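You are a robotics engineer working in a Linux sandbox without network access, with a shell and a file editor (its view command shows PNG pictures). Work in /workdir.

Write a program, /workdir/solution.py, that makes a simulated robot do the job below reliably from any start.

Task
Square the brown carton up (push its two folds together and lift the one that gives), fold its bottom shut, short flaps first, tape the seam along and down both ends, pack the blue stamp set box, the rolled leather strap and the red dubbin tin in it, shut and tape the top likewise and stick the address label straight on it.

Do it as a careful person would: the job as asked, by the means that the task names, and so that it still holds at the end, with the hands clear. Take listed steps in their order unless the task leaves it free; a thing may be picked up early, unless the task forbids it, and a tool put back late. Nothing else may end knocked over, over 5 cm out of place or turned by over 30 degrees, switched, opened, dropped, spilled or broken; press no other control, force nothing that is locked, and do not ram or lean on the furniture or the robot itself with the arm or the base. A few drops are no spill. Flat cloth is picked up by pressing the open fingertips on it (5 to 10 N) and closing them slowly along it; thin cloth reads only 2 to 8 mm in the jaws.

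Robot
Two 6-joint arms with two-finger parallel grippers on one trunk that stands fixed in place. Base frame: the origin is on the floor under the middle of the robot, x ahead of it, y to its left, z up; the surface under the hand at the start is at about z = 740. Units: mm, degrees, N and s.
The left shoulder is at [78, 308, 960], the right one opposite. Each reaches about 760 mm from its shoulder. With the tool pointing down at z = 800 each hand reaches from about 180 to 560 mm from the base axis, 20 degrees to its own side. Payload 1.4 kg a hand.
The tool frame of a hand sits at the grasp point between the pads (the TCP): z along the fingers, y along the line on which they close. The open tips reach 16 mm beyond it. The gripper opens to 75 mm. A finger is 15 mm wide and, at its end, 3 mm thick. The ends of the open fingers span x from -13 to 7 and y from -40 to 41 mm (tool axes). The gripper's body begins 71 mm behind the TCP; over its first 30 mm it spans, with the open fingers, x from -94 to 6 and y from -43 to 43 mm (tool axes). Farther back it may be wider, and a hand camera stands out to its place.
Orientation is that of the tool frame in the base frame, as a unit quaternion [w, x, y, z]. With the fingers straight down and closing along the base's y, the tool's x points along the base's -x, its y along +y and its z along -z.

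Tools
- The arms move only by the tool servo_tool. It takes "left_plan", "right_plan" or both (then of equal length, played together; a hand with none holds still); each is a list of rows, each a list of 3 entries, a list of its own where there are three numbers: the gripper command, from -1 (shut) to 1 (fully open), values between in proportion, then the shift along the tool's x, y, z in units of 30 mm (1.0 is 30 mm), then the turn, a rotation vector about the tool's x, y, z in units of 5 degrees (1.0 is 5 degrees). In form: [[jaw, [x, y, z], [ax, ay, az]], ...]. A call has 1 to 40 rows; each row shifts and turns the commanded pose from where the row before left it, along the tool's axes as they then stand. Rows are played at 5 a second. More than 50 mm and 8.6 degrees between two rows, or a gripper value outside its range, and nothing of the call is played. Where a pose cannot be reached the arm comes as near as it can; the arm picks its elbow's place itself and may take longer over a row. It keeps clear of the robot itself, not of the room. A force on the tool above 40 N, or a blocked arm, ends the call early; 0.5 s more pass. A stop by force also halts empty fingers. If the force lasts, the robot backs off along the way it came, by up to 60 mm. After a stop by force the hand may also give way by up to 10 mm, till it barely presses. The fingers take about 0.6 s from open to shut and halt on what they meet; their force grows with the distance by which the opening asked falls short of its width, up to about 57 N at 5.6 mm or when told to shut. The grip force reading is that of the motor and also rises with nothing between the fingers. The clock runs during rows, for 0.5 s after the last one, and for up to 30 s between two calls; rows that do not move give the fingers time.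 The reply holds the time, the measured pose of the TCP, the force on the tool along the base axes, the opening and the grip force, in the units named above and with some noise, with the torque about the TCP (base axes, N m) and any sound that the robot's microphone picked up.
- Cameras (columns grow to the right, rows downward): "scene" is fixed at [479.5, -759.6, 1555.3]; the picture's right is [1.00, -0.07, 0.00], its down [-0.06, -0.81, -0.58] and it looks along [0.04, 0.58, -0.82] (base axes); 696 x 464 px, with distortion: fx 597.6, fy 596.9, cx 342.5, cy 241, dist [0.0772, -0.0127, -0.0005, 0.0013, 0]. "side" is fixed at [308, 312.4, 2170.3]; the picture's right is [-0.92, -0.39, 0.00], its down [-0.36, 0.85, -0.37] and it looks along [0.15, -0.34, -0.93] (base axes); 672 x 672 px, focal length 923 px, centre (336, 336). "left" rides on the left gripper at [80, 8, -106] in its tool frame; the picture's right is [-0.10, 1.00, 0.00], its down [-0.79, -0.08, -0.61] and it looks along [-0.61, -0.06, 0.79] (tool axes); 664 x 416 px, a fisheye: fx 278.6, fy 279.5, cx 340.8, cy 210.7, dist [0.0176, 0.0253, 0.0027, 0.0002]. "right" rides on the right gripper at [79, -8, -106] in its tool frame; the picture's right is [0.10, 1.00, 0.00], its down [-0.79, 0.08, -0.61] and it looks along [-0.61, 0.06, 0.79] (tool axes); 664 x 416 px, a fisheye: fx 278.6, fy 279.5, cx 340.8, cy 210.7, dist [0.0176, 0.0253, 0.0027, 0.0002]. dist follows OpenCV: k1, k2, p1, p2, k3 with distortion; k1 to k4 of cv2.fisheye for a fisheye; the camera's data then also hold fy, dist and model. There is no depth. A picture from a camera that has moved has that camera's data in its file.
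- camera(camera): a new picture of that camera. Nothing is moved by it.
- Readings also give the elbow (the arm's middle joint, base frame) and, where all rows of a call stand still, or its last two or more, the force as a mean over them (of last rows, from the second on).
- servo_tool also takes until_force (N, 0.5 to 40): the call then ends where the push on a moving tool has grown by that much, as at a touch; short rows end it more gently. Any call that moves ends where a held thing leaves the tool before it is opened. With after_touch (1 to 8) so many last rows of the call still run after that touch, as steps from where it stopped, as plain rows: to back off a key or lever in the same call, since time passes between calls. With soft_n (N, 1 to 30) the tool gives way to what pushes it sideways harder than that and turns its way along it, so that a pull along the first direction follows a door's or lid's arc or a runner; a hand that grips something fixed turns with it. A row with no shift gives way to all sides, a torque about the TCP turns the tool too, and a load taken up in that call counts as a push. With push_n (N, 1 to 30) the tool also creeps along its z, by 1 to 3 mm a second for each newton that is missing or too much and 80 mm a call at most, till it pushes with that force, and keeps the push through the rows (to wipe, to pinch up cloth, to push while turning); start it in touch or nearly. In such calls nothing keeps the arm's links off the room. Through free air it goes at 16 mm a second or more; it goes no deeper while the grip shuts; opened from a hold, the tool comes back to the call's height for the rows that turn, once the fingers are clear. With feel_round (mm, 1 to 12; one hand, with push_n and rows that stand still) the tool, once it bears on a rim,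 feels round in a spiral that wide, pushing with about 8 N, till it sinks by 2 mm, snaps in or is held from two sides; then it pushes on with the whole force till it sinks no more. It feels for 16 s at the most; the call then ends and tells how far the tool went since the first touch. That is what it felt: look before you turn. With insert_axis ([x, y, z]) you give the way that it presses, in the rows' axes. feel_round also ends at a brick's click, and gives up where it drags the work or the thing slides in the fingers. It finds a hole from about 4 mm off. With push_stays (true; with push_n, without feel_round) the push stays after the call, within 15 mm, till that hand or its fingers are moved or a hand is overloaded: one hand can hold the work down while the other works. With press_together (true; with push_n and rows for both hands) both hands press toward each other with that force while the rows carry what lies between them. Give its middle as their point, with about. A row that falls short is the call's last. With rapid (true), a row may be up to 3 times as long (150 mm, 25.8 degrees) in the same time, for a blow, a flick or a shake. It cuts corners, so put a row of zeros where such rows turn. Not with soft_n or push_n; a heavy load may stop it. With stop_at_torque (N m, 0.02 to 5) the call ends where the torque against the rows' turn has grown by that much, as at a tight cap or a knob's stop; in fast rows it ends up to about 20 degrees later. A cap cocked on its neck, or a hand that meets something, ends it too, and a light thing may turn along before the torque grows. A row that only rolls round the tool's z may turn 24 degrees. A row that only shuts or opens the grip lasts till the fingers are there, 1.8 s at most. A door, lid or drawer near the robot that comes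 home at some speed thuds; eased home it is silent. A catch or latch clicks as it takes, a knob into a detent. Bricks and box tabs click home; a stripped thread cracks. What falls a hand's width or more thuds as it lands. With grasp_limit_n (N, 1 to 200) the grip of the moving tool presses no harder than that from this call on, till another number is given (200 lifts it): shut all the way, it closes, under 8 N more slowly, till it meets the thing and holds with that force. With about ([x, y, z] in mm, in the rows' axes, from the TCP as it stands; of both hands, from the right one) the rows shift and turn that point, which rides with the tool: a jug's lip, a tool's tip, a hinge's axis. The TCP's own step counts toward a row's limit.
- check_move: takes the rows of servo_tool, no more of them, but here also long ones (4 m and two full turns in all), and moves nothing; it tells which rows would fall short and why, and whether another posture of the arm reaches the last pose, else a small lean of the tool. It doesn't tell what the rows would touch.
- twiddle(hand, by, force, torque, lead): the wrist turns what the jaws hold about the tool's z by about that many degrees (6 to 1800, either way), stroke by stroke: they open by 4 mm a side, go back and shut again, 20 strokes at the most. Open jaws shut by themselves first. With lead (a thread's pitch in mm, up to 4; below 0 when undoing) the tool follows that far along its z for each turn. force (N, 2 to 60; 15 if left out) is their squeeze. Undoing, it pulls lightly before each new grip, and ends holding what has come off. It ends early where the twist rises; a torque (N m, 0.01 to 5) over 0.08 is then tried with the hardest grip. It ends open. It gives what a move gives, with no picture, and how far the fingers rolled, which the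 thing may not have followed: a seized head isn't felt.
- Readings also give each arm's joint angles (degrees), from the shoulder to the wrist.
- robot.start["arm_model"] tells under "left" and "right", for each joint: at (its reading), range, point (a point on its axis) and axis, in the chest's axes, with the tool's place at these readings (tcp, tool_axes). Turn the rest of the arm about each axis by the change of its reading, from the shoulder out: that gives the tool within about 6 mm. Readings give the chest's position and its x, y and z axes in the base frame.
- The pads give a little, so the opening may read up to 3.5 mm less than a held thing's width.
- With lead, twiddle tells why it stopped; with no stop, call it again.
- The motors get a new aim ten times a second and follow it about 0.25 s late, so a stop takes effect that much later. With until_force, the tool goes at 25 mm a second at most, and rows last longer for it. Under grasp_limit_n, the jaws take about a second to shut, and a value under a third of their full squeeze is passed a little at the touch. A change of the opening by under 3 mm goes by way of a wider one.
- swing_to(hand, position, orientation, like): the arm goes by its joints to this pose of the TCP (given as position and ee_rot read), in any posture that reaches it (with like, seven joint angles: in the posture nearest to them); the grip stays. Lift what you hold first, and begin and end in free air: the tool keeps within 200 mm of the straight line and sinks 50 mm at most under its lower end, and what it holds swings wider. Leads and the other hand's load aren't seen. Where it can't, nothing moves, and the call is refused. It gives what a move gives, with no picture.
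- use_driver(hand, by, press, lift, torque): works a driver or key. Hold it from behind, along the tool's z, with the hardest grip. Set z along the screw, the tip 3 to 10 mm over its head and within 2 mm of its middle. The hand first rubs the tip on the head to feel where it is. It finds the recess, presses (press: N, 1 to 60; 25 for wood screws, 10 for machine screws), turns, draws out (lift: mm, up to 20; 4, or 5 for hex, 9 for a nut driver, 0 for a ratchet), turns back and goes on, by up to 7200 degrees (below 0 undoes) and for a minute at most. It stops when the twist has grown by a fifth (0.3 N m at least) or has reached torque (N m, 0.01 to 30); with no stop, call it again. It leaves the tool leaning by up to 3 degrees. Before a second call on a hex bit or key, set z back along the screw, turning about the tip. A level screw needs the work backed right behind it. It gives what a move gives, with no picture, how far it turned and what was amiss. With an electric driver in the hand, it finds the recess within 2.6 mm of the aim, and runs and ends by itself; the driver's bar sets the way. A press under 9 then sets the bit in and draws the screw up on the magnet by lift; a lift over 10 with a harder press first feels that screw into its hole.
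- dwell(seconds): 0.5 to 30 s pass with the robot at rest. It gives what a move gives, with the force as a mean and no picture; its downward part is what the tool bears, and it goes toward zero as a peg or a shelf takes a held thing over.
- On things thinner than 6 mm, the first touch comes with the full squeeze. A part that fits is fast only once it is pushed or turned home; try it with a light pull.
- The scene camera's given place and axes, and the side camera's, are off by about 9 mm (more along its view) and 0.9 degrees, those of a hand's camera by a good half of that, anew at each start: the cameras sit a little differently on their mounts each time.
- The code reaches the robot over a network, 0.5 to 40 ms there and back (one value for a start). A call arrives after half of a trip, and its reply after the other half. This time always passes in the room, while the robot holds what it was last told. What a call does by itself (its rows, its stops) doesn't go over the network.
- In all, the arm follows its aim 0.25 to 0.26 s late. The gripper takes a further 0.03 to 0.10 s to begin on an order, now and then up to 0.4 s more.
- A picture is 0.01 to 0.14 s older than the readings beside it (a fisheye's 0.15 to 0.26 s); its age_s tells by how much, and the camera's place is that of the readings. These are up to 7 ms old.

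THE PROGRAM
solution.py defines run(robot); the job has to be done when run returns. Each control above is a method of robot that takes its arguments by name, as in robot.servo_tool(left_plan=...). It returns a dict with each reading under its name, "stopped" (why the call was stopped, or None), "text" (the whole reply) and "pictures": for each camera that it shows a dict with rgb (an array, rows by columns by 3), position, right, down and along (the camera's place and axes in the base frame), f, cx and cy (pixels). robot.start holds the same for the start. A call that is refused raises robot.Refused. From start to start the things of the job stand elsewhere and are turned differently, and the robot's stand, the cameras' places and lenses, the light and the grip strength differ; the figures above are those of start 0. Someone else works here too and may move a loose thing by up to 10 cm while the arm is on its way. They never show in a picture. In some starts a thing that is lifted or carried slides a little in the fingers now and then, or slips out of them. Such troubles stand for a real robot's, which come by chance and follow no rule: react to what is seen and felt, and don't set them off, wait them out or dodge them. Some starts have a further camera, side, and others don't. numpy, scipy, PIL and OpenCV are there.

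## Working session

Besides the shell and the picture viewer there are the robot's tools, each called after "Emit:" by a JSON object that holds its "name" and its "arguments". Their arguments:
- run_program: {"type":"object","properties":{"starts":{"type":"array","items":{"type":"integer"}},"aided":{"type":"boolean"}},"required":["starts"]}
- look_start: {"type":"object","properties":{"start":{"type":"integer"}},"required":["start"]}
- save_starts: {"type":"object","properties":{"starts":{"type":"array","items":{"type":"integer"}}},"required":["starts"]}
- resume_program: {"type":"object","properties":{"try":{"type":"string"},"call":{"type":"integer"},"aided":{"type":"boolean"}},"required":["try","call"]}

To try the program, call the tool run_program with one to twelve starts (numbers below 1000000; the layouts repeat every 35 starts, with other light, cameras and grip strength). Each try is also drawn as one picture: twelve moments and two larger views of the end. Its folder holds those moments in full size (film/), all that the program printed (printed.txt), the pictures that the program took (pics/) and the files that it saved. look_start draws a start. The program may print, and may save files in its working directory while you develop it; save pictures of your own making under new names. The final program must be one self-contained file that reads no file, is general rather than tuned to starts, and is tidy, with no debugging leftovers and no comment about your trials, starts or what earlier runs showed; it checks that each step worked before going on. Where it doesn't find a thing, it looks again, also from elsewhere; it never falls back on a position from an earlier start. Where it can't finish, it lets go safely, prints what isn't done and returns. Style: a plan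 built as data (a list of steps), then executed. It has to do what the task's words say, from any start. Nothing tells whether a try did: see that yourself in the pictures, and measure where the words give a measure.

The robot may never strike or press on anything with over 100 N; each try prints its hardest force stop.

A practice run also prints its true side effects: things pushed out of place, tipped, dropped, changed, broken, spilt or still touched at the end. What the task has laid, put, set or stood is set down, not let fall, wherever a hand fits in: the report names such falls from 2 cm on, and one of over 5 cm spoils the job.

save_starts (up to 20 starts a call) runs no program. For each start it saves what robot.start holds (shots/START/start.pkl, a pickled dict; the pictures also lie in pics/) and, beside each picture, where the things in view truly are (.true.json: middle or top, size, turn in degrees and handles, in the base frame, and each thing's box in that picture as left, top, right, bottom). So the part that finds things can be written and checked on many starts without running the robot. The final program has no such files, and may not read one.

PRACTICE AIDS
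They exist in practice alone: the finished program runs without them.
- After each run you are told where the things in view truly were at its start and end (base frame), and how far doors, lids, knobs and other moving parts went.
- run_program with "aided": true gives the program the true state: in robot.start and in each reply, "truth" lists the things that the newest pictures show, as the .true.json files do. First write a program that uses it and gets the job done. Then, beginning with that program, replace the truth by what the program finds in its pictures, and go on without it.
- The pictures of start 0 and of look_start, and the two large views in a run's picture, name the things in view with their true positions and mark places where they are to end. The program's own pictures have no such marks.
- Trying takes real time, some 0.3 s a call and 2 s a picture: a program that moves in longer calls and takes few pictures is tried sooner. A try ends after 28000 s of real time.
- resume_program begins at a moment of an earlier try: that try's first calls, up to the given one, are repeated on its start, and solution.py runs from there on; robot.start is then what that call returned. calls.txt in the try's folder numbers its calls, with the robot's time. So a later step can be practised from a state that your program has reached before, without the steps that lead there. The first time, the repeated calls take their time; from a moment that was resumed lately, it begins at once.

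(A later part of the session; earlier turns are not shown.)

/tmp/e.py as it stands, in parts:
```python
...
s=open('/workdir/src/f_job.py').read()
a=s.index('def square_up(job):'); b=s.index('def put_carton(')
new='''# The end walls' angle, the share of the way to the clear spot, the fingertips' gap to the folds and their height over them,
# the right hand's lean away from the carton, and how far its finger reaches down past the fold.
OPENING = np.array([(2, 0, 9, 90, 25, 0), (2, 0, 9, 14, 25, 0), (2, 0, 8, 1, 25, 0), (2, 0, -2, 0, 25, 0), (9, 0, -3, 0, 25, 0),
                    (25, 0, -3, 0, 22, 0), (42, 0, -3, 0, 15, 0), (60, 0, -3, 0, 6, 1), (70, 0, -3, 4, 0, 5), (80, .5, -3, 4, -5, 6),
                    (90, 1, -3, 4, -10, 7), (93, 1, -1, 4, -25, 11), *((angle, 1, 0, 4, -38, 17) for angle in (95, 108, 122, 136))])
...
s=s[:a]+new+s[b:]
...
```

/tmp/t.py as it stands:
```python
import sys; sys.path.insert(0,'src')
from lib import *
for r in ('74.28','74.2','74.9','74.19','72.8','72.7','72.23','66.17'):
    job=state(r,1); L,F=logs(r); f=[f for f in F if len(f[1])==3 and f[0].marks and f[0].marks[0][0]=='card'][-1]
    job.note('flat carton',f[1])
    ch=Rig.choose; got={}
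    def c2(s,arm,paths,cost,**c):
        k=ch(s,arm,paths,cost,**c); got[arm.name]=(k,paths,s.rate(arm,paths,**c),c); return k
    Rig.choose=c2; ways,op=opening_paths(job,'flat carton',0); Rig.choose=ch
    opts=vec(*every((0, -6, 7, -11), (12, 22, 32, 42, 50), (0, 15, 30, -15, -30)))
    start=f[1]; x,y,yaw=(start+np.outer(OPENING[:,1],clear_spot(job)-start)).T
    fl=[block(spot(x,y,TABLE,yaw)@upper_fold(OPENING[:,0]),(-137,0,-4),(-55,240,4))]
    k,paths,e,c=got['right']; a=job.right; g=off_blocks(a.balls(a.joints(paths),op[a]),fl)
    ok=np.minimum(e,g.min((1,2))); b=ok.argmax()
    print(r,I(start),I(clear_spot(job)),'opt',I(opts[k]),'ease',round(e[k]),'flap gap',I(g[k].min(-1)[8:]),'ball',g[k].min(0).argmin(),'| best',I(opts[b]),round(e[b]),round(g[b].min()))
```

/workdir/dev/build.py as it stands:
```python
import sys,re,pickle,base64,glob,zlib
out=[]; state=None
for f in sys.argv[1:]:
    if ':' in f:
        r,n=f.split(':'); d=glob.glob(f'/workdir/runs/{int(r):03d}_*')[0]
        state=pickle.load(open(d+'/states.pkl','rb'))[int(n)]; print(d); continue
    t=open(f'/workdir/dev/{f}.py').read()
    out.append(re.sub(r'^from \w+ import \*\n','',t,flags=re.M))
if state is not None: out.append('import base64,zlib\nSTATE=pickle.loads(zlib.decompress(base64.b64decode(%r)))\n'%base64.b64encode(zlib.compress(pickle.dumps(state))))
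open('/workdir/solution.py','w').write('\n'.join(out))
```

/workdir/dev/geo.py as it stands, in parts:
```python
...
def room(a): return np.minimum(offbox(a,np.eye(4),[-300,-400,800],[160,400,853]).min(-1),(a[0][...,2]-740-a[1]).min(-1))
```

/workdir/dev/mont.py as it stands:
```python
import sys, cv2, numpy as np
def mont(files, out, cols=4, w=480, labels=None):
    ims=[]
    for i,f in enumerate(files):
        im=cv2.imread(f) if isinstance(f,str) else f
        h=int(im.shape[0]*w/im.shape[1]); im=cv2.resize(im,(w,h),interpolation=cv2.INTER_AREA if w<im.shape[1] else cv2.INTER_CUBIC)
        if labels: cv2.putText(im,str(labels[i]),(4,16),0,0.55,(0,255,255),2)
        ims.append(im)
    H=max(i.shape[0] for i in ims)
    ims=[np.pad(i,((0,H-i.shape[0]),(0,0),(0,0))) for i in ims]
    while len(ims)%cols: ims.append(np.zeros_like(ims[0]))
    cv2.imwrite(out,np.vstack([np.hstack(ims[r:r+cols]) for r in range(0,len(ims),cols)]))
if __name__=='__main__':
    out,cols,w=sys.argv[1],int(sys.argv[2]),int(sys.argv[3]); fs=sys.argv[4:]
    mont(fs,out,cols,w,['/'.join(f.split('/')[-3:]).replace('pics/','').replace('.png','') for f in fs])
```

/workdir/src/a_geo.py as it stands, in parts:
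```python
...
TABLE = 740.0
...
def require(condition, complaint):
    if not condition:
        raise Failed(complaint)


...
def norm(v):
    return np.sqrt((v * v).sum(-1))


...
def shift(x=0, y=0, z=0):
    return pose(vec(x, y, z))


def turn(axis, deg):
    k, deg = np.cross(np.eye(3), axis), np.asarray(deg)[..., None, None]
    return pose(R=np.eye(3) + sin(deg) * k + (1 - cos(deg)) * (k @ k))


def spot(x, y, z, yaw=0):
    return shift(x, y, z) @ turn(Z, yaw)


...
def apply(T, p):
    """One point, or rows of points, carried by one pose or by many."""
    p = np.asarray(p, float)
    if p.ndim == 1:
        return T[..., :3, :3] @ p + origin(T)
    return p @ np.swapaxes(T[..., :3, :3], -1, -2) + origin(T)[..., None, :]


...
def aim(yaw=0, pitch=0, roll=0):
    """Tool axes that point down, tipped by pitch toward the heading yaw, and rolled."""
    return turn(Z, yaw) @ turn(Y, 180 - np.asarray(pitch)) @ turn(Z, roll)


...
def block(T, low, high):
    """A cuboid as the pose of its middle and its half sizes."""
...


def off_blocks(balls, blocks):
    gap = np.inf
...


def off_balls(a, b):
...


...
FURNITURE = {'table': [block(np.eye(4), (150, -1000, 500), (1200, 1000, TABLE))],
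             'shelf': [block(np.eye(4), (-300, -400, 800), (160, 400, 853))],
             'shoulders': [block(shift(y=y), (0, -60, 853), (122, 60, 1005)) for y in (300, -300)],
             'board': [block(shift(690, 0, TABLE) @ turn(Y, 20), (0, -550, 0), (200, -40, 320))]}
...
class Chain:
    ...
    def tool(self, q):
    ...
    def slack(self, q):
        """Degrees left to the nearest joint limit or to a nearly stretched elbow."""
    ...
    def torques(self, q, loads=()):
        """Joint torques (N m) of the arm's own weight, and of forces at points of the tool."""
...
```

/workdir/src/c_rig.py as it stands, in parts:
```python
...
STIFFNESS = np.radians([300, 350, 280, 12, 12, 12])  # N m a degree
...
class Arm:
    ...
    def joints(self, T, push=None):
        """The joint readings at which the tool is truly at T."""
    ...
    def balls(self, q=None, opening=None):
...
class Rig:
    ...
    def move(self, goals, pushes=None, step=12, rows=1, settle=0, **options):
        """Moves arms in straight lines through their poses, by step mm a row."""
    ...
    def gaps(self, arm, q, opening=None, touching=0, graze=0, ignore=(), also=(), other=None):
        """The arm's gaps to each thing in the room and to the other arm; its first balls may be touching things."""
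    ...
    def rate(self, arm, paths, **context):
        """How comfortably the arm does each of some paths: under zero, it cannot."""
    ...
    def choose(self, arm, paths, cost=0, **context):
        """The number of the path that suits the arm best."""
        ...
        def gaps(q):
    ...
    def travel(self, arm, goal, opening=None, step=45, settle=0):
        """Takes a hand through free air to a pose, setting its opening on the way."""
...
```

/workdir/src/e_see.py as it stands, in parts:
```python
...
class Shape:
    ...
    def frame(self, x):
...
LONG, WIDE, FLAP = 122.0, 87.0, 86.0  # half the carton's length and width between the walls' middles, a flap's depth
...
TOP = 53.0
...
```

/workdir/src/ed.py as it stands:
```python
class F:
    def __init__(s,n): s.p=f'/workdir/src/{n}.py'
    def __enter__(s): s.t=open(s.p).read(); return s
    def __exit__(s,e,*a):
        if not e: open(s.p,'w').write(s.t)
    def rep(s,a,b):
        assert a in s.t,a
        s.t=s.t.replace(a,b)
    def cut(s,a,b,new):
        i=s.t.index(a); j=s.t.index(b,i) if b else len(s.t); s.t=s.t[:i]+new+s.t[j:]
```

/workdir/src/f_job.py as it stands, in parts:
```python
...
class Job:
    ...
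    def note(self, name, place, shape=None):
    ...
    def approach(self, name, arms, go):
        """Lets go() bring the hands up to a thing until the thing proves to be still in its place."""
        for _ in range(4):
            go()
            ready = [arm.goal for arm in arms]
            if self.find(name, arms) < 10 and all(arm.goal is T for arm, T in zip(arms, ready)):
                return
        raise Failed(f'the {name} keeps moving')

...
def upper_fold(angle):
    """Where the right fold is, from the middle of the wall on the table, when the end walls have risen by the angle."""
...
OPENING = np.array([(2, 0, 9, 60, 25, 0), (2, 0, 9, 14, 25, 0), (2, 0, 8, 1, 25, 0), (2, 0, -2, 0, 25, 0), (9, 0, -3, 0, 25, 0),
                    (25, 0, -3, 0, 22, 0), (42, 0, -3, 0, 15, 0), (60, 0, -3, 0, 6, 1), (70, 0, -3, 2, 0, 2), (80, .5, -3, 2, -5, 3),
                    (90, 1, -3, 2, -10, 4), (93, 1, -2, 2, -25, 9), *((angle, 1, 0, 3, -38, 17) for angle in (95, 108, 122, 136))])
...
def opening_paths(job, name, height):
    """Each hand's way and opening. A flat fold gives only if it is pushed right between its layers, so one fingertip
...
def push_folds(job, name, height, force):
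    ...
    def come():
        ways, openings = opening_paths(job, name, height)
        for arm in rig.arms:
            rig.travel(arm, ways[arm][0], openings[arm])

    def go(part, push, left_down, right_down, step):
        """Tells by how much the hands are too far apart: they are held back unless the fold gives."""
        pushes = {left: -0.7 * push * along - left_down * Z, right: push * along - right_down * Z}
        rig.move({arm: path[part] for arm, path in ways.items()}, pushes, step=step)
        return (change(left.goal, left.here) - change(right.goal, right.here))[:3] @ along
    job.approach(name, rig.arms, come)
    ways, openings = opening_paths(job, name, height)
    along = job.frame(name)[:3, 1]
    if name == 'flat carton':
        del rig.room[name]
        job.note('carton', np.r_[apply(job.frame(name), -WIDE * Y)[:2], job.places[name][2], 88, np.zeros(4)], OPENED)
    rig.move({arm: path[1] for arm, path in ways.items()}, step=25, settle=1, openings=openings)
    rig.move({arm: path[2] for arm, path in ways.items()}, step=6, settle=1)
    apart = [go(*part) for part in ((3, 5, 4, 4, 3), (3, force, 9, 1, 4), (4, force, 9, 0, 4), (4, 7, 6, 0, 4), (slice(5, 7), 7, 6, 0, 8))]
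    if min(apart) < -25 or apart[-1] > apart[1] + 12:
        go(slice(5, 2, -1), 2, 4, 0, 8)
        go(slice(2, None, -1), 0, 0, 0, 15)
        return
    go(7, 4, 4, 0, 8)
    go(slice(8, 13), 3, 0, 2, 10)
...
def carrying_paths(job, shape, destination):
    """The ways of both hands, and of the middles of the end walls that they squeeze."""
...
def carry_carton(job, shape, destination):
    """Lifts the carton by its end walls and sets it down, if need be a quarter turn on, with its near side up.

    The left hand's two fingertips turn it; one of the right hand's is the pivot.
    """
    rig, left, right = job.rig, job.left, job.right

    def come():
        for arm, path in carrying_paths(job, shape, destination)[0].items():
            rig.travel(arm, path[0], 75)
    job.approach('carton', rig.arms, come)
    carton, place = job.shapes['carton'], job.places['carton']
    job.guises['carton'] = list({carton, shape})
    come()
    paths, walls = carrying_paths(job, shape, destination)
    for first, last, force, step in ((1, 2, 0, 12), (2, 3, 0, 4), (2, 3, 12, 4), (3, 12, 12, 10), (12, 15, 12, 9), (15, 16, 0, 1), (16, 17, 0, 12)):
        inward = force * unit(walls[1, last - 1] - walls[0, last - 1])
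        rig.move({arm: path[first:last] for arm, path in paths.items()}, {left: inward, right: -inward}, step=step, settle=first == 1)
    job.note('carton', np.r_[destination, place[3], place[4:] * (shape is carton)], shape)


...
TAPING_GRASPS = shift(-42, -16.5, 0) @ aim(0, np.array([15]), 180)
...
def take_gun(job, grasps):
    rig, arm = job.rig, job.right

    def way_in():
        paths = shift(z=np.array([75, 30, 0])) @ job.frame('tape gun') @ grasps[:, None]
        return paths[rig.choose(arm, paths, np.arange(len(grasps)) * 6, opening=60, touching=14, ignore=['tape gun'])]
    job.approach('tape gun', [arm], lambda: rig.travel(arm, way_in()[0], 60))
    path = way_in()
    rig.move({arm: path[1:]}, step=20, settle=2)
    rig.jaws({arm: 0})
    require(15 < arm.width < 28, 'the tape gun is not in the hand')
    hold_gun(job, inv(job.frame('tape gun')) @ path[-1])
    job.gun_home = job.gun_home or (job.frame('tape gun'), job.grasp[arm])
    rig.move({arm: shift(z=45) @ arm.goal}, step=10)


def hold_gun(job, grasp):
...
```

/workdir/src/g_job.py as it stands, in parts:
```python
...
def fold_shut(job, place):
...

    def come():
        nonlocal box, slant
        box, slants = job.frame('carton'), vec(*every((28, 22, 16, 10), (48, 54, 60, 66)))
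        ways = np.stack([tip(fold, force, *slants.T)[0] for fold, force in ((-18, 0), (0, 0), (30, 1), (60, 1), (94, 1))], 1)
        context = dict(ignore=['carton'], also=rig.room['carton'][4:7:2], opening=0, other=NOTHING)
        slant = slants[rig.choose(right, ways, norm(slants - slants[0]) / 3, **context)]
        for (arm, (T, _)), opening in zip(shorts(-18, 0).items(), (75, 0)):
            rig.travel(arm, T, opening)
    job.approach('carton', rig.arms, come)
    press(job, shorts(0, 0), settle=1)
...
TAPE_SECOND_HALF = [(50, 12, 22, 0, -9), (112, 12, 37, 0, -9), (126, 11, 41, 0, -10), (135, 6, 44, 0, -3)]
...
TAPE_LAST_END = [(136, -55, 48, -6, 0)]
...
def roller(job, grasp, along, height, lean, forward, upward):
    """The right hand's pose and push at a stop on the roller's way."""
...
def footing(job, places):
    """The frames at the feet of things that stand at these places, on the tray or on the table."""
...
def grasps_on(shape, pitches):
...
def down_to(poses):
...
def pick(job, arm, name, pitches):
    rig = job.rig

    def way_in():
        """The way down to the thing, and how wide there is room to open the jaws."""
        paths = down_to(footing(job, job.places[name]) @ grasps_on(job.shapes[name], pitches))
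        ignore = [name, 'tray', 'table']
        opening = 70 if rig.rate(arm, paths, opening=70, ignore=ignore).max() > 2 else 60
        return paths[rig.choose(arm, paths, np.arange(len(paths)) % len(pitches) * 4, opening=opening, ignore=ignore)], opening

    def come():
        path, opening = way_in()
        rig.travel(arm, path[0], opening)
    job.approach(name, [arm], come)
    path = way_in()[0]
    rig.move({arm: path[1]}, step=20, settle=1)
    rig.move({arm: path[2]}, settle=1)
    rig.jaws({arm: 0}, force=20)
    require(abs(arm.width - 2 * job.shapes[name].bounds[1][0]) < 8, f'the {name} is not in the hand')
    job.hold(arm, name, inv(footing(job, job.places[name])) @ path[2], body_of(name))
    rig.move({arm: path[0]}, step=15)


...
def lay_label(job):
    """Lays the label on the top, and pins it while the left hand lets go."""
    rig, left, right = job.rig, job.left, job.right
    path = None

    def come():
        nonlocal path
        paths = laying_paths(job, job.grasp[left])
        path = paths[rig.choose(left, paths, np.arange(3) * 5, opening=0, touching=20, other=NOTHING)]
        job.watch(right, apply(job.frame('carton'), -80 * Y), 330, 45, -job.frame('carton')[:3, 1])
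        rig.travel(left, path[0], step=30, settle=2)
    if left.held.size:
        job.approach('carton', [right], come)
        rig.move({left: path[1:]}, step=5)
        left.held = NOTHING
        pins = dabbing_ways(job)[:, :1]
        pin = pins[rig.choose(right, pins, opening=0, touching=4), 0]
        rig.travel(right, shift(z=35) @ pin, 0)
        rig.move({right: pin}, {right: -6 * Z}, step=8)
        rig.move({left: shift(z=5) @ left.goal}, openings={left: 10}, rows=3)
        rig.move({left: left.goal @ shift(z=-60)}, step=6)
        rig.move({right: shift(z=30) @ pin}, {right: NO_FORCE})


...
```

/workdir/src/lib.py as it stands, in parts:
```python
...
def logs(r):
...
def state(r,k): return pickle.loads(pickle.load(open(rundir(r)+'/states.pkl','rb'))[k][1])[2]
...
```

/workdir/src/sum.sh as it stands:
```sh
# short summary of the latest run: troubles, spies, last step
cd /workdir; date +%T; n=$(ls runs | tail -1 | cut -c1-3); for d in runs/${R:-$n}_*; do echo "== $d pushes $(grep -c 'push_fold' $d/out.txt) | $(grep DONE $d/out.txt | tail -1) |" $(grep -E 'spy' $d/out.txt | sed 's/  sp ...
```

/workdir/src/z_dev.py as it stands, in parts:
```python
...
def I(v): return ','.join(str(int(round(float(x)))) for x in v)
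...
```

```bash
cd /workdir/src && python3 - <<'E'
from ed import F
with F('f_job') as f:
    f.rep("""    ways, openings, feeder = {}, {}, [(T, halves + 12) for T, halves in rig.room['label']]
""","""    upper_flap = block(spot(x, y, TABLE, yaw) @ upper_fold(angle), (-145, -5, -10), (-60, 245, 12))
    ways, openings, frail = {}, {}, [upper_flap] + [(T, halves + 12) for T, halves in rig.room['label']]
""")
    f.rep("also=feeder","also=frail")
with F('g_job') as f:
    f.rep("require(norm(right.astray) < 40,","require(right.astray @ job.frame('carton')[:3, 1] > -28,")
E
cd ..; python3 src/build.py retry=1 trace=1-19; python3 /tmp/t.py; (N=2 python3 src/dry.py $(seq 0 17) v > /tmp/o1 & N=2 python3 src/dry.py $(seq 18 34) v > /tmp/o2; wait); cat /tmp/o1 /tmp/o2 | awk '/choose opening/{a[$3]=$NF} / ok | FAIL/{printf "%s:%s/%s%s ", $1,a["left"],a["right"],($2=="FAIL"?"FAIL":"")}'
```

```text
74.28 428,-234,10 430,-274,20 opt -11,32,15 ease 0 flap gap 37,33,29,14,0,0,0,0 ball 25 | best -11,32,15 0 0
74.2 385,-128,20 430,-208,20 opt -6,12,-30 ease 2 flap gap 43,43,43,42,38,39,39,39 ball 4 | best -11,12,-30 4 41
74.9 414,-136,7 430,-236,20 opt 0,12,0 ease 14 flap gap 55,55,55,55,51,51,51,51 ball 4 | best -6,22,-15 25 27
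0:3/3 1:2/5 2:7/1 3:7/14 4:9/25 5:7/6 6:-3/22 7:7/8 8:7/25 9:7/25 10:7/25FAIL 11:-5/22 12:8/13 13:3/2 14:7/1 15:9/25 16:7/3 17:4/6 18:5/24 19:5/24FAIL 20:7/25 21:-1/22 22:7/25 23:3/5 24:6/22 25:7/16 26:4/3 27:6/2 28:7/2 29:4/3 30:3/25 31:3/17 32:8/16 33:7/15 34:7/2 Traceback (most recent call last):
  File "/tmp/t.py", line 9, in <module>
    Rig.choose=c2; ways,op=opening_paths(job,'flat carton',0); Rig.choose=ch
                           ~~~~~~~~~~~~~^^^^^^^^^^^^^^^^^^^^^
  File "/workdir/solution.py", line 1150, in opening_paths
    best = rig.choose(arm, paths, cost, opening=spans[0, 0] - 6, touching=4, graze=8, ignore=[name], also=frail, other=NOTHING)
  File "/tmp/t.py", line 8, in c2
    k=ch(s,arm,paths,cost,**c); got[arm.name]=(k,paths,s.rate(arm,paths,**c),c); return k
  File "/workdir/solution.py", line 493, in choose
    require(ease.max() > -10, f'the {arm.name} hand has no room to work')
    ~~~~~~~^^^^^^^^^^^^^^^^^^^^^^^^^^^^^^^^^^^^^^^^^^^^^^^^^^^^^^^^^^^^^^
  File "/workdir/solution.py", line 25, in require
    raise Failed(complaint)
solution.Failed: the left hand has no room to work
```

```bash
cd /workdir/src && python3 - <<'E'
from ed import F
with F('f_job') as f:
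    f.rep("""    upper_flap = block(spot(x, y, TABLE, yaw) @ upper_fold(angle), (-145, -5, -10), (-60, 245, 12))
    ways, openings, frail = {}, {}, [upper_flap] + [(T, halves + 12) for T, halves in rig.room['label']]
""","""    frail = {job.left: [(T, halves + 12) for T, halves in rig.room['label']],
             job.right: [block(spot(x, y, TABLE, yaw) @ upper_fold(angle), (-145, -5, -10), (-60, 245, 12))]}
    ways, openings = {}, {}
""")
    f.rep("also=frail,","also=frail[arm],")
E
cd ..; python3 src/build.py retry=1 trace=1-19; cat >> /tmp/t.py <<'E'
    if r in ('74.28','74.2'):
      for o in ((0,12,0),(0,22,0),(0,32,0),(-6,22,-15),(-6,12,-30),(-11,32,15)):
        j=np.argmin(norm(opts-o)); q=a.joints(paths[j]); s=a.chain.slack(q); G=job.rig.gaps(a,q,**c); names=[n for n in [*job.rig.room,'also','arm'] if n not in c['ignore']]
        print('   ',o,'slack',round(s.min()),'at',s.argmin(),I(q[s.argmin()]),'gap',round(G.min()),names[G.min(0).argmin()],'at',G.min(1).argmin())
E
python3 /tmp/t.py
```

```text
74.28 428,-234,10 430,-274,20 opt -11,32,15 ease 0 flap gap 37,33,29,14,0,0,0,0 ball 25 | best -11,32,15 0 0
    (0, 12, 0) slack -12 at 5 -32,79,-77,95,25,-41 gap -11 tape gun at 3
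    (0, 22, 0) slack -8 at 0 -38,78,-72,88,33,-44 gap -10 tape gun at 3
    (0, 32, 0) slack 27 at 0 -40,60,-35,61,40,-41 gap -7 tape gun at 3
    (-6, 22, -15) slack 13 at 0 -37,64,-45,75,32,-60 gap -7 tape gun at 2
    (-6, 12, -30) slack -12 at 2 -34,86,-77,92,25,-75 gap -7 tape gun at 3
    (-11, 32, 15) slack 37 at 15 23,13,48,-16,-48,-19 gap 0 also at 12
74.2 385,-128,20 430,-208,20 opt -6,12,-30 ease 2 flap gap 43,43,43,42,38,39,39,39 ball 4 | best -11,12,-30 4 41
    (0, 12, 0) slack 7 at 0 -22,67,-50,81,25,-42 gap -2 tape gun at 1
    (0, 22, 0) slack 26 at 0 -24,55,-27,62,31,-41 gap -5 tape gun at 1
    (0, 32, 0) slack 42 at 0 -27,47,-10,46,37,-38 gap -8 tape gun at 2
    (-6, 22, -15) slack 29 at 0 -24,50,-18,59,30,-57 gap -2 tape gun at 1
    (-6, 12, -30) slack 13 at 0 -20,59,-35,75,24,-72 gap 2 tape gun at 1
    (-11, 32, 15) slack 30 at 15 34,18,37,-1,-58,-6 gap -8 tape gun at 2
74.9 414,-136,7 430,-236,20 opt 0,12,0 ease 14 flap gap 55,55,55,55,51,51,51,51 ball 4 | best -6,22,-15 25 27
74.19 523,-199,-17 480,-239,3 opt 0,12,0 ease 25 flap gap 55,55,55,55,51,51,51,51 ball 4 | best 0,12,0 25 51
72.8 475,-90,1 455,-210,20 opt 0,22,0 ease 23 flap gap 54,53,52,48,42,42,42,42 ball 20 | best -6,12,-15 25 35
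72.7 478,-118,19 478,-238,20 opt 0,32,0 ease 7 flap gap 41,41,40,34,25,25,25,25 ball 25 | best -11,22,15 14 18
72.23 523,-78,-6 480,-178,14 opt 0,12,0 ease 4 flap gap 55,55,55,55,51,51,51,51 ball 4 | best -11,32,-15 11 17
66.17 437,-233,3 437,-273,20 opt 0,42,0 ease 6 flap gap 18,17,17,12,7,7,7,7 ball 25 | best -11,42,-15 9 16
```

```bash
cd /workdir/src && python3 - <<'E'
from ed import F
with F('f_job') as f:
    f.cut("    hands = {job.left: (-1,","        ahead, higher, slope","""    feeder = [(T, halves + 12) for T, halves in rig.room['label']]
    flap = [block(spot(x, y, TABLE, yaw) @ upper_fold(angle), (-145, -5, -10), (-60, 245, 12))]
    risen = np.clip((OPENING[:, 0] - 42) / 48, 0, 1)  # once the right hand is up over the tape gun, it straightens
    hands = {job.left: (-1, shift(0, LONG - 2 + gap, 4 + lift + 6 * (OPENING[:, 0] > 65)), 37, 0, 4, 0, feeder),
             job.right: (1, shift(0, -gap, height + lift) @ upper_fold(angle), lean, depth, 10 + height, risen, flap)}
    ways, openings = {}, {}
    for arm, (side, fold, lean, depth, level, straight, frail) in hands.items():
        axes = (turn(X, side * (lean + more * (1 - straight))) @ shift(0, -0.3 * depth, -depth)
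                @ aim(-side * twist * (1 - straight), pitch + (20 - pitch) * straight))
""")
    f.rep("also=frail[arm],","also=frail,")
E
cd ..; python3 src/build.py retry=1 trace=1-19; (N=2 python3 src/dry.py $(seq 0 17) v > /tmp/o1 & N=2 python3 src/dry.py $(seq 18 34) v > /tmp/o2; wait); cat /tmp/o1 /tmp/o2 | awk '/choose opening/{a[$3]=$NF} / ok | FAIL/{printf "%s:%s/%s%s ", $1,a["left"],a["right"],($2=="FAIL"?"FAIL":"")}'
```

```text
0:16/3 1:18/5 2:24/1 3:25/14 4:16/25 5:17/15 6:7/22 7:24/25 8:8/25 9:12/25 10:8/21 11:11/22 12:25/13 13:3/10 14:8/10 15:22/25 16:20/25 17:12/16 18:17/24 19:13/25 20:16/25 21:25/22 22:16/25 23:11/5 24:6/22 25:7/21 26:21/6 27:6/3 28:14/14 29:7/6 30:21/25 31:6/17 32:7/16 33:14/15 34:12/14 
```

```bash
cd /workdir/src && python3 - <<'E'
from ed import F
with F('f_job') as f:
    f.rep("""zip(arms, ready)):
                return
""","""zip(arms, ready)):
                return go()
""")
    f.rep('''until the thing proves to be still in its place."""''','''until the thing proves to be still in its place. Gives what go() gives."""''')
    f.rep("""            rig.travel(arm, ways[arm][0], openings[arm])
""","""            rig.travel(arm, ways[arm][0], openings[arm])
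        return ways
""")
    f.rep("""    job.approach(name, rig.arms, come)
    ways, openings = opening_paths(job, name, height)
""","""    ways = job.approach(name, rig.arms, come)
""")
    f.rep("step=25, settle=1, openings=openings)","step=25, settle=1)")
    f.cut("    def come():\n        for arm, path in carrying_paths","    for first, last, force, step in","""    def come():
        paths, walls = carrying_paths(job, shape, destination)
        for arm, path in paths.items():
            rig.travel(arm, path[0], 75)
        return paths, walls
    paths, walls = job.approach('carton', rig.arms, come)
    carton, place = job.shapes['carton'], job.places['carton']
    job.guises['carton'] = list({carton, shape})
""")
    f.cut("    def way_in():\n        paths = shift(z=np.array([75","    rig.move({arm: path[1:]}, step=20, settle=2)","""    def come():
        paths = shift(z=np.array([75, 30, 0])) @ job.frame('tape gun') @ grasps[:, None]
        path = paths[rig.choose(arm, paths, np.arange(len(grasps)) * 6, opening=60, touching=14, ignore=['tape gun'])]
        rig.travel(arm, path[0], 60)
        return path
    path = job.approach('tape gun', [arm], come)
""")
with F('g_job') as f:
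    f.cut("    def way_in():\n        \"\"\"The way down","    rig.move({arm: path[1]}, step=20",'''    def come():
        paths = down_to(footing(job, job.places[name]) @ grasps_on(job.shapes[name], pitches))
        ignore = [name, 'tray', 'table']
        opening = 70 if rig.rate(arm, paths, opening=70, ignore=ignore).max() > 2 else 60
        path = paths[rig.choose(arm, paths, np.arange(len(paths)) % len(pitches) * 4, opening=opening, ignore=ignore)]
        rig.travel(arm, path[0], opening)
        return path
    path = job.approach(name, [arm], come)
''')
    f.rep("""    path = None

    def come():
        nonlocal path
""","""
    def come():
""")
    f.rep("""step=30, settle=2)
    if left.held.size:
        job.approach('carton', [right], come)
        rig.move({left: path[1:]}, step=5)""","""step=30, settle=2)
        return path
    if left.held.size:
        rig.move({left: job.approach('carton', [right], come)[1:]}, step=5)""")
E
cd ..; python3 src/build.py retry=1 trace=1-19; for d in runs/074_start{19,9,2}; do grep -A7 "tape_seam l e.*,2[0-9] w\|tape_seam l e.*,1[0-9] w" $d/out.txt | awk '/eR/{printf "%s %s | ", $4,$5} /^--/{print ""} END{print ""}'; done
```

```text
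eR-6,-5,-3 F2,0,4 | eR-9,-7,-4 F0,-1,4 | eR-10,-7,-3 F1,-1,5 | eR-6,5,-9 F0,-1,-4 | eR0,3,1 F0,-1,-4 | eR0,3,0 F0,0,-2 | eR1,-1,2 F-1,-1,-2 | 
eR-6,-2,-3 F3,-1,4 | eR-9,-1,-4 F0,-1,4 | eR-36,15,-40 F-1,-1,-4 | eR2,0,7 F1,0,-5 | eR0,-1,1 F1,0,-3 | 
eR-6,-1,-2 F3,0,3 | eR-7,-1,-4 F2,0,4 | eR-7,-5,-3 F2,0,4 | eR-6,5,-7 F1,0,-3 | eR1,4,0 F1,-1,-3 | eR0,2,-1 F0,-1,-2 | eR1,1,3 F-3,6,-3 | 
eR-7,-7,-3 F1,0,5 | eR-12,-12,-4 F1,-1,3 | eR-14,-14,-3 F2,-1,6 | eR-8,0,-7 F0,-1,-3 | eR-1,3,0 F0,0,-3 | eR0,4,1 F1,0,-3 | eR1,0,0 F0,0,-3 | 
eR-8,0,-3 F2,0,4 | eR-12,1,-4 F2,-1,3 | eR-14,-6,-3 F1,-1,7 | eR-16,9,-15 F-1,-1,-3 | eR-2,6,2 F1,-1,-2 | eR-3,5,3 F0,-1,-3 | eR-2,0,-3 F-2,-2,-4 | 
eR-1,-9,-3 F1,0,4 | eR-3,-12,-4 F0,0,8 | eR-5,-14,-3 F1,0,6 | eR-2,-4,-8 F-1,0,-3 | eR-1,-1,-7 F1,0,-2 | eR-2,-1,-8 F0,-1,-2 | eR-2,-1,-2 F0,1,-5 | 
eR-2,-14,-3 F2,0,5 | eR-5,-9,-4 F2,0,5 | eR-6,-10,-3 F1,0,8 | eR-9,3,-18 F1,0,-3 | eR-2,0,-9 F0,0,-4 | eR-4,0,-8 F0,0,-3 | eR1,-1,-1 F0,-1,-4 | 
```

```bash
cd /workdir; grep -n "see 47[0-9] carton" runs/074_start19/out.txt; python3 - <<'E'
import sys; sys.path.insert(0,'src')
from lib import *
job=state('74.19',12); L,F=logs('74.19'); x=[f[1] for f in F if len(f[1])==8 and 465<f[2][0]<475][-1]; job.note('carton',x); r=job.right; hold_gun(job,TAPING_GRASPS[0]); B=job.frame('carton')
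for s in TAPE_SECOND_HALF+[(143,2,46,0,0)]+TAPE_LAST_END:
    T,p=roller(job,TAPING_GRASPS[0],*s); q=r.joints(T,p); g=r.chain.torques(q,[(-p[0],p[1])])[1]/STIFFNESS
    b=r.balls(q,22)
    print(s,I(q),'free',I((apply(r.chain.tool(q-g),p[1])-apply(r.chain.tool(q),p[1]))@B[:3,:3]),'shoulder gap',round(off_blocks(b[:-9],FURNITURE['shoulders']).min()),'shelf',round(off_blocks(b,FURNITURE['shelf']).min()),'own arm',round(off_balls(b[:-9],b[-9:-3]).min()), 'carton', round(off_blocks(b[:-9],job.rig.room['carton'])[np.r_[0:25,28:41]].min()))
E
python3 - <<'E'
import json,glob
print(glob.glob('/workdir/runs/074_start19/*'))
E
```

```text
235:  see 471 carton 490,-268,37,-1,89,90,89,90 ev 68  | 565,-219,792 y-53 t90
(50, 12, 22, 0, -9) 9,-20,49,-15,23,-29 free -54,39,-50 shoulder gap 192 shelf 203 own arm 152 carton 73
(112, 12, 37, 0, -9) 40,-26,60,-23,-11,-36 free -49,18,-51 shoulder gap 135 shelf 154 own arm 153 carton 75
(126, 11, 41, 0, -10) 48,-24,61,-26,-19,-38 free -46,16,-51 shoulder gap 126 shelf 141 own arm 151 carton 77
(135, 6, 44, 0, -3) 53,-20,62,-32,-25,-40 free -11,4,-15 shoulder gap 122 shelf 130 own arm 149 carton 76
(143, 2, 46, 0, 0) 57,-18,63,-35,-29,-41 free 0,0,0 shoulder gap 119 shelf 121 own arm 147 carton 76
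(136, -55, 48, -6, 0) 57,-1,71,-60,-31,-43 free -27,-36,11 shoulder gap 118 shelf 82 own arm 134 carton 21
['/workdir/runs/074_start19/film', '/workdir/runs/074_start19/calls.txt', '/workdir/runs/074_start19/solution.py', '/workdir/runs/074_start19/printed.txt', '/workdir/runs/074_start19/out.txt', '/workdir/runs/074_start19/pics', '/workdir/runs/074_start19/log.pkl', '/workdir/runs/074_start19/film.png', '/workdir/runs/074_start19/states.pkl']
```

```bash
cd /workdir/src && python3 - <<'E'
from ed import F
with F('g_job') as f:
    f.rep('''push at a stop on the roller's way."""''','''push at a stop on the roller's way. Pressing with the gun leant over, the wrist gives sideways."""''')
    f.rep("box @ shift(0, along, TOP + height)","box @ shift(-upward * lean / 50, along, TOP + height)")
E
cd ..; python3 src/build.py retry=1 trace=1-19; python3 src/dry.py 28 | cut -c1-200
```

```text
  spy rips 144 12
  spy rips 144 12
  spy label 1.0 0,0,1,0,0,0
28 ok 656 s cpu 15
```

Emit:
{"name": "run_program", "arguments": {"starts": [28,3,4,6], "aided": true}}

```text
start 28: the program ran to its end; ended at 399 s after 300 calls; force stops 0; side effects: none; picture: runs/075_start28/film.png
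truly, at the start (base frame, mm): brown carton middle [420.0, -227.0, 742.0], turned -79.0 degrees; blue stamp set box middle [415.0, 21.0, 762.0], turned -85.0 degrees; brown carton inside top [376.0, -236.0, 828.0], turned -79.0 degrees; rolled leather strap middle [324.0, 56.0, 760.0], turned -85.0 degrees; red dubbin tin middle [332.0, -30.0, 764.0], turned -85.0 degrees; address label middle [560.0, 1.0, 815.0], turned -106.0 degrees; brown carton left bottom flap middle [325.0, -210.0, 749.0], turned to 0.0 degrees (shut 90.0, open 0.0); brown carton front bottom flap middle [328.0, -245.0, 742.0], turned to 0.0 degrees (shut 90.0, open 0.0); brown carton left wall middle [413.0, -193.0, 749.0], turned to 2.0 degrees (shut 90.0, open 0.0); brown carton left top flap middle [501.0, -175.0, 749.0], turned to 0.0 degrees (shut 90.0, open 0.0); brown carton back bottom flap middle [360.0, -412.0, 752.0], turned to 0.0 degrees (shut 90.0, open 0.0); prize tray middle [369.0, 17.0, 746.0], turned -85.0 degrees; brown carton front top flap middle [512.0, -209.0, 742.0], turned to 0.0 degrees (shut 90.0, open 0.0); brown carton back wall middle [452.0, -394.0, 752.0], turned to 178.0 degrees (shut 90.0, open 0.0); brown carton right bottom flap middle [371.0, -446.0, 745.0], turned to -0.0 degrees (shut 90.0, open 0.0); brown carton right wall middle [459.0, -429.0, 745.0], turned to 2.0 degrees (shut 90.0, open 0.0)
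truly, at the end (base frame, mm): brown carton middle [392.0, -290.0, 876.0], turned -58.0 degrees; blue stamp set box middle [415.0, 21.0, 762.0], turned -85.0 degrees; brown carton inside top [466.0, -244.0, 921.0], turned -58.0 degrees; rolled leather strap middle [324.0, 56.0, 760.0], turned -85.0 degrees; red dubbin tin middle [332.0, -30.0, 764.0], turned -85.0 degrees; address label middle [560.0, 1.0, 815.0], turned -106.0 degrees; brown carton front bottom flap middle [421.0, -272.0, 954.0], turned to 52.3 degrees (shut 90.0, open 0.0); brown carton right bottom flap middle [509.0, -311.0, 925.0], turned to 88.2 degrees (shut 90.0, open 0.0); brown carton front top flap middle [394.0, -289.0, 783.0], turned to 2.1 degrees (shut 90.0, open 0.0); brown carton right wall middle [531.0, -348.0, 876.0], turned to 88.9 degrees (shut 90.0, open 0.0); brown carton left bottom flap middle [424.0, -179.0, 925.0], turned to 88.2 degrees (shut 90.0, open 0.0); brown carton back bottom flap middle [512.0, -219.0, 953.0], turned to 52.7 degrees (shut 90.0, open 0.0); brown carton right top flap middle [531.0, -348.0, 787.0], turned to -0.0 degrees (shut 90.0, open 0.0); brown carton left wall middle [402.0, -142.0, 876.0], turned to 88.9 degrees (shut 90.0, open 0.0); brown carton back wall middle [541.0, -200.0, 876.0], turned to 91.1 degrees (shut 90.0, open 0.0); red tape gun middle [549.0, -598.0, 769.0], turned 64.0 degrees
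truly, parts that move: brown carton left bottom flap turns from 90 (shut) to 0 (open) degrees: 0 at the start, 0 to 92.4 on the way, 88.2 at the end; brown carton front bottom flap turns from 90 (shut) to 0 (open) degrees: 0 at the start, 0 to 90.3 on the way, 52.3 at the end; brown carton left wall turns from 90 (shut) to 0 (open) degrees: 2 at the start, 2 to 135 on the way, 88.9 at the end; brown carton left top flap turns from 90 (shut) to 0 (open) degrees: 0 at the start, 0 to 0 on the way, 0 at the end; brown carton back bottom flap turns from 90 (shut) to 0 (open) degrees: 0 at the start, 0 to 90.3 on the way, 52.7 at the end; brown carton front top flap turns from 90 (shut) to 0 (open) degrees: 0 at the start, -0.2 to 9.7 on the way, 2.1 at the end; brown carton back wall turns from 90 (shut) to 0 (open) degrees: 178 at the start, 45 to 178 on the way, 91.1 at the end; brown carton right bottom flap turns from 90 (shut) to 0 (open) degrees: -0 at the start, -0.1 to 101.6 on the way, 88.2 at the end

start 3: the program ran to its end; ended at 797 s after 517 calls; force stops 0; side effects: none; picture: runs/075_start3/film.png
truly, at the start (base frame, mm): brown carton middle [524.0, -115.0, 742.0], turned -85.0 degrees; blue stamp set box middle [529.0, 175.0, 762.0], turned -90.0 degrees; brown carton inside top [479.0, -118.0, 828.0], turned -85.0 degrees; rolled leather strap middle [441.0, 218.0, 760.0], turned -90.0 degrees; red dubbin tin middle [441.0, 132.0, 764.0], turned -90.0 degrees; address label middle [645.0, 162.0, 815.0], turned -94.0 degrees; brown carton left bottom flap middle [431.0, -87.0, 749.0], turned to 0.0 degrees (shut 90.0, open 0.0); brown carton front bottom flap middle [430.0, -122.0, 742.0], turned to 0.0 degrees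 (shut 90.0, open 0.0); brown carton back bottom flap middle [444.0, -291.0, 752.0], turned to 0.0 degrees (shut 90.0, open 0.0); brown carton left wall middle [521.0, -80.0, 749.0], turned to 2.0 degrees (shut 90.0, open 0.0); brown carton back wall middle [537.0, -284.0, 752.0], turned to 178.0 degrees (shut 90.0, open 0.0); brown carton left top flap middle [611.0, -73.0, 749.0], turned to 0.0 degrees (shut 90.0, open 0.0); brown carton front top flap middle [617.0, -107.0, 742.0], turned to 0.0 degrees (shut 90.0, open 0.0); brown carton back top flap middle [631.0, -277.0, 752.0], turned to 0.0 degrees (shut 90.0, open 0.0); prize tray middle [483.0, 175.0, 746.0], turned -90.0 degrees
truly, at the end (base frame, mm): brown carton middle [410.0, -311.0, 876.0], turned -55.0 degrees; blue stamp set box middle [529.0, 175.0, 762.0], turned -90.0 degrees; brown carton inside top [481.0, -261.0, 921.0], turned -55.0 degrees; rolled leather strap middle [441.0, 218.0, 760.0], turned -90.0 degrees; red dubbin tin middle [441.0, 132.0, 764.0], turned -90.0 degrees; address label middle [645.0, 162.0, 815.0], turned -94.0 degrees; brown carton front bottom flap middle [446.0, -286.0, 927.0], turned to 90.3 degrees (shut 90.0, open 0.0); red tape gun middle [410.0, -562.0, 769.0], turned 43.0 degrees; brown carton front top flap middle [411.0, -310.0, 783.0], turned to 0.7 degrees (shut 90.0, open 0.0); brown carton right bottom flap middle [530.0, -327.0, 923.0], turned to 90.0 degrees (shut 90.0, open 0.0); brown carton left bottom flap middle [437.0, -200.0, 923.0], turned to 90.0 degrees (shut 90.0, open 0.0); brown carton right wall middle [553.0, -363.0, 876.0], turned to 87.7 degrees (shut 90.0, open 0.0); brown carton back bottom flap middle [521.0, -241.0, 927.0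], turned to 90.3 degrees (shut 90.0, open 0.0); brown carton left wall middle [413.0, -164.0, 876.0], turned to 87.7 degrees (shut 90.0, open 0.0); brown carton right top flap middle [553.0, -363.0, 787.0], turned to -0.0 degrees (shut 90.0, open 0.0); brown carton left top flap middle [413.0, -164.0, 787.0], turned to 0.0 degrees (shut 90.0, open 0.0)
truly, parts that move: brown carton left bottom flap turns from 90 (shut) to 0 (open) degrees: 0 at the start, 0 to 94.8 on the way, 90 at the end; brown carton front bottom flap turns from 90 (shut) to 0 (open) degrees: 0 at the start, -0.7 to 90.3 on the way, 90.3 at the end; brown carton back bottom flap turns from 90 (shut) to 0 (open) degrees: 0 at the start, -1.5 to 90.3 on the way, 90.3 at the end; brown carton left wall turns from 90 (shut) to 0 (open) degrees: 2 at the start, 2 to 135 on the way, 87.7 at the end; brown carton back wall turns from 90 (shut) to 0 (open) degrees: 178 at the start, 45 to 178 on the way, 92.3 at the end; brown carton left top flap turns from 90 (shut) to 0 (open) degrees: 0 at the start, 0 to 0 on the way, 0 at the end; brown carton front top flap turns from 90 (shut) to 0 (open) degrees: 0 at the start, -0.3 to 3.7 on the way, 0.7 at the end; brown carton back top flap turns from 90 (shut) to 0 (open) degrees: 0 at the start, -1.1 to 3.1 on the way, 0 at the end

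start 4: the program ran to its end; ended at 918 s after 579 calls; force stops 0; side effects: none; picture: runs/075_start4/film.png
truly, at the start (base frame, mm): brown carton middle [477.0, -133.0, 742.0], turned -102.0 degrees; blue stamp set box middle [459.0, 113.0, 762.0], turned -85.0 degrees; brown carton inside top [433.0, -124.0, 828.0], turned -102.0 degrees; rolled leather strap middle [368.0, 148.0, 760.0], turned -85.0 degrees; red dubbin tin middle [376.0, 62.0, 764.0], turned -85.0 degrees; address label middle [630.0, 118.0, 815.0], turned -105.0 degrees; brown carton front bottom flap middle [385.0, -114.0, 742.0], turned to 0.0 degrees (shut 90.0, open 0.0); brown carton left bottom flap middle [396.0, -81.0, 749.0], turned to 0.0 degrees (shut 90.0, open 0.0); brown carton back bottom flap middle [351.0, -281.0, 752.0], turned to 0.0 degrees (shut 90.0, open 0.0); brown carton left wall middle [484.0, -99.0, 749.0], turned to 2.0 degrees (shut 90.0, open 0.0); brown carton right bottom flap middle [348.0, -316.0, 745.0], turned to -0.0 degrees (shut 90.0, open 0.0); brown carton back wall middle [443.0, -299.0, 752.0], turned to 178.0 degrees (shut 90.0, open 0.0); brown carton right wall middle [436.0, -334.0, 745.0], turned to 2.0 degrees (shut 90.0, open 0.0); brown carton left top flap middle [572.0, -117.0, 749.0], turned to 0.0 degrees (shut 90.0, open 0.0); brown carton front top flap middle [569.0, -152.0, 742.0], turned to 0.0 degrees (shut 90.0, open 0.0); prize tray middle [414.0, 109.0, 746.0], turned -85.0 degrees
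truly, at the end (base frame, mm): brown carton middle [416.0, -309.0, 876.0], turned -57.0 degrees; blue stamp set box middle [459.0, 113.0, 762.0], turned -85.0 degrees; brown carton inside top [489.0, -262.0, 921.0], turned -57.0 degrees; rolled leather strap middle [368.0, 148.0, 760.0], turned -85.0 degrees; red dubbin tin middle [376.0, 62.0, 764.0], turned -85.0 degrees; address label middle [630.0, 118.0, 815.0], turned -105.0 degrees; brown carton front bottom flap middle [452.0, -285.0, 927.0], turned to 90.2 degrees (shut 90.0, open 0.0); red tape gun middle [410.0, -567.0, 769.0], turned 41.0 degrees; brown carton front top flap middle [417.0, -309.0, 783.0], turned to 1.3 degrees (shut 90.0, open 0.0); brown carton right bottom flap middle [534.0, -329.0, 923.0], turned to 90.0 degrees (shut 90.0, open 0.0); brown carton right wall middle [557.0, -365.0, 876.0], turned to 88.4 degrees (shut 90.0, open 0.0); brown carton left bottom flap middle [446.0, -198.0, 923.0], turned to 90.0 degrees (shut 90.0, open 0.0); brown carton back bottom flap middle [528.0, -241.0, 927.0], turned to 90.2 degrees (shut 90.0, open 0.0); brown carton left wall middle [423.0, -162.0, 876.0], turned to 88.4 degrees (shut 90.0, open 0.0); brown carton right top flap middle [557.0, -365.0, 787.0], turned to -0.0 degrees (shut 90.0, open 0.0); brown carton left top flap middle [423.0, -162.0, 787.0], turned to -0.0 degrees (shut 90.0, open 0.0)
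truly, parts that move: brown carton front bottom flap turns from 90 (shut) to 0 (open) degrees: 0 at the start, 0 to 90.3 on the way, 90.2 at the end; brown carton left bottom flap turns from 90 (shut) to 0 (open) degrees: 0 at the start, 0 to 95.2 on the way, 90 at the end; brown carton back bottom flap turns from 90 (shut) to 0 (open) degrees: 0 at the start, 0 to 90.3 on the way, 90.2 at the end; brown carton left wall turns from 90 (shut) to 0 (open) degrees: 2 at the start, 2 to 135 on the way, 88.4 at the end; brown carton right bottom flap turns from 90 (shut) to 0 (open) degrees: -0 at the start, -0 to 104.4 on the way, 90 at the end; brown carton back wall turns from 90 (shut) to 0 (open) degrees: 178 at the start, 45 to 178 on the way, 91.6 at the end; brown carton right wall turns from 90 (shut) to 0 (open) degrees: 2 at the start, 2 to 135 on the way, 88.4 at the end; brown carton left top flap turns from 90 (shut) to 0 (open) degrees: 0 at the start, 0 to 0 on the way, -0 at the end

start 6: the program ran to its end; ended at 898 s after 650 calls; force stops 0; side effects: none; picture: runs/075_start6/film.png
truly, at the start (base frame, mm): brown carton middle [437.0, -105.0, 742.0], turned -95.0 degrees; blue stamp set box middle [421.0, 127.0, 762.0], turned -90.0 degrees; brown carton inside top [393.0, -101.0, 828.0], turned -95.0 degrees; rolled leather strap middle [332.0, 169.0, 760.0], turned -90.0 degrees; red dubbin tin middle [333.0, 83.0, 764.0], turned -90.0 degrees; address label middle [566.0, 91.0, 815.0], turned -100.0 degrees; prize tray middle [375.0, 126.0, 746.0], turned -90.0 degrees; brown carton front bottom flap middle [344.0, -97.0, 742.0], turned to 0.0 degrees (shut 90.0, open 0.0); brown carton back bottom flap middle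 [328.0, -266.0, 752.0], turned to 0.0 degrees (shut 90.0, open 0.0); brown carton left bottom flap middle [351.0, -62.0, 749.0], turned to 0.0 degrees (shut 90.0, open 0.0); brown carton right bottom flap middle [329.0, -301.0, 745.0], turned to -0.0 degrees (shut 90.0, open 0.0); brown carton left wall middle [440.0, -70.0, 749.0], turned to 2.0 degrees (shut 90.0, open 0.0); brown carton back wall middle [422.0, -275.0, 752.0], turned to 178.0 degrees (shut 90.0, open 0.0); brown carton right wall middle [418.0, -310.0, 745.0], turned to 2.0 degrees (shut 90.0, open 0.0); brown carton front top flap middle [530.0, -114.0, 742.0], turned to 0.0 degrees (shut 90.0, open 0.0); brown carton left top flap middle [530.0, -79.0, 749.0], turned to 0.0 degrees (shut 90.0, open 0.0)
truly, at the end (base frame, mm): brown carton middle [529.0, -169.0, 792.0], turned -63.0 degrees; address label middle [491.0, -186.0, 845.0], turned -154.0 degrees; brown carton back top flap middle [413.0, -229.0, 843.0], turned to 89.9 degrees (shut 90.0, open 0.0); brown carton back wall middle [374.0, -248.0, 792.0], turned to 90.6 degrees (shut 90.0, open 0.0); brown carton right top flap middle [486.0, -279.0, 839.0], turned to 90.0 degrees (shut 90.0, open 0.0); brown carton right wall middle [506.0, -318.0, 792.0], turned to 89.4 degrees (shut 90.0, open 0.0); red tape gun middle [517.0, -497.0, 769.0], turned 17.0 degrees; brown carton front top flap middle [490.0, -188.0, 843.0], turned to 90.3 degrees (shut 90.0, open 0.0); brown carton left top flap middle [417.0, -138.0, 839.0], turned to 90.0 degrees (shut 90.0, open 0.0); prize tray middle [375.0, 126.0, 746.0], turned -90.0 degrees; brown carton left bottom flap middle [417.0, -138.0, 745.0], turned to 89.7 degrees (shut 90.0, open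 0.0); brown carton left wall middle [397.0, -100.0, 792.0], turned to 89.4 degrees (shut 90.0, open 0.0)
truly, parts that move: brown carton front bottom flap turns from 90 (shut) to 0 (open) degrees: 0 at the start, 0 to 90.3 on the way, 90 at the end; brown carton back bottom flap turns from 90 (shut) to 0 (open) degrees: 0 at the start, 0 to 90.3 on the way, 90 at the end; brown carton left bottom flap turns from 90 (shut) to 0 (open) degrees: 0 at the start, 0 to 94 on the way, 89.7 at the end; brown carton right bottom flap turns from 90 (shut) to 0 (open) degrees: -0 at the start, -0 to 101.4 on the way, 89.7 at the end; brown carton left wall turns from 90 (shut) to 0 (open) degrees: 2 at the start, 2 to 135 on the way, 89.4 at the end; brown carton back wall turns from 90 (shut) to 0 (open) degrees: 178 at the start, 45 to 178 on the way, 90.6 at the end; brown carton right wall turns from 90 (shut) to 0 (open) degrees: 2 at the start, 2 to 135 on the way, 89.4 at the end; brown carton front top flap turns from 90 (shut) to 0 (open) degrees: 0 at the start, -7.7 to 90.3 on the way, 90.3 at the end
```

```bash
cd /workdir; sh src/sum.sh
```

```text
04:12:36
== runs/075_start28 pushes 6 | DONE 4 fold the bottom shut call 241 t=324 |
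25:    92 STOP stopped in row 4 (right hand): the arm was blocked (hand on something outside); the commanded pose is now the measured one
27:Could not square the carton up: the move was stopped: stopped in row 4 (right hand): the arm was blocked (hand on something outside); the commanded
101:    258 STOP stopped in row 14 (right hand): the held thing left the tool; the commanded pose is now the measured one
102:Could not tape the bottom: the move was stopped: stopped in row 14 (right hand): the held thing left the tool; the commanded pose is now the measu
105:  see 269 tape gun 523,-528,90 ev 2,27 NO
107:Could not tape the bottom: the right hand has no room to work.
109:    274 left hand  row 4 (row 4: joint 4 at its end (1 is at the shoulder); short by 8.0 mm and 0.0 degrees)
111:Could not free the left hand: the move was stopped: left hand out of reach, approached as far as the arm can.
== runs/075_start3 pushes 2 | DONE 4 fold the bottom shut call 183 t=258 | rips 12 0; tape 1,1,1,1,1,1 1,1,1,0,1,1; rips 12 0; tape 1,1,1,1,1,1 1,1,1,0,1,1; rips 12 0; tape 1,1,1,1,1,1 1,1,1,0,1,1;
94:Could not tape the bottom: the tape gun is caught.
148:Could not tape the bottom: the tape does not cover the seam and both ends.
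201:Could not tape the bottom: the tape does not cover the seam and both ends.
251:Could not tape the bottom: the tape does not cover the seam and both ends.
277:Could not tape the bottom: the tape gun is caught.
285:FAIL 512 Failed('gave up') ['require:25']
== runs/075_start4 pushes 2 | DONE 4 fold the bottom shut call 184 t=258 | rips 12 0; tape 1,1,1,1,1,1 1,0,0,0,0,1; rips 12 0; tape 1,1,1,1,1,1 1,1,0,0,0,1; rips 12 0; tape 1,1,1,1,1,1 1,1,0,0,1,1; rips 12 0; tape 1,1,1,1,1,1 1,1,0,0,0,1; rips 12 0; tape 1,1,1,1,1,1 1,1,0,0,1,1;
117:Could not tape the bottom: the tape does not cover the seam and both ends.
169:Could not tape the bottom: the tape does not cover the seam and both ends.
221:Could not tape the bottom: the tape does not cover the seam and both ends.
273:Could not tape the bottom: the tape does not cover the seam and both ends.
327:Could not tape the bottom: the tape does not cover the seam and both ends.
330:FAIL 574 Failed('gave up') ['require:25']
== runs/075_start6 pushes 2 | DONE 19 take the hands clear call 650 t=898 | rips 12 0; tape 1,1,1,1,1,1 1,1,1,1,1,1; p 162; p 38; p 81; rips 12 0; tape 1,1,1,1,1,1 1,1,1,1,1,1; label 0.97 -3,2,1,0,0,-1;
```

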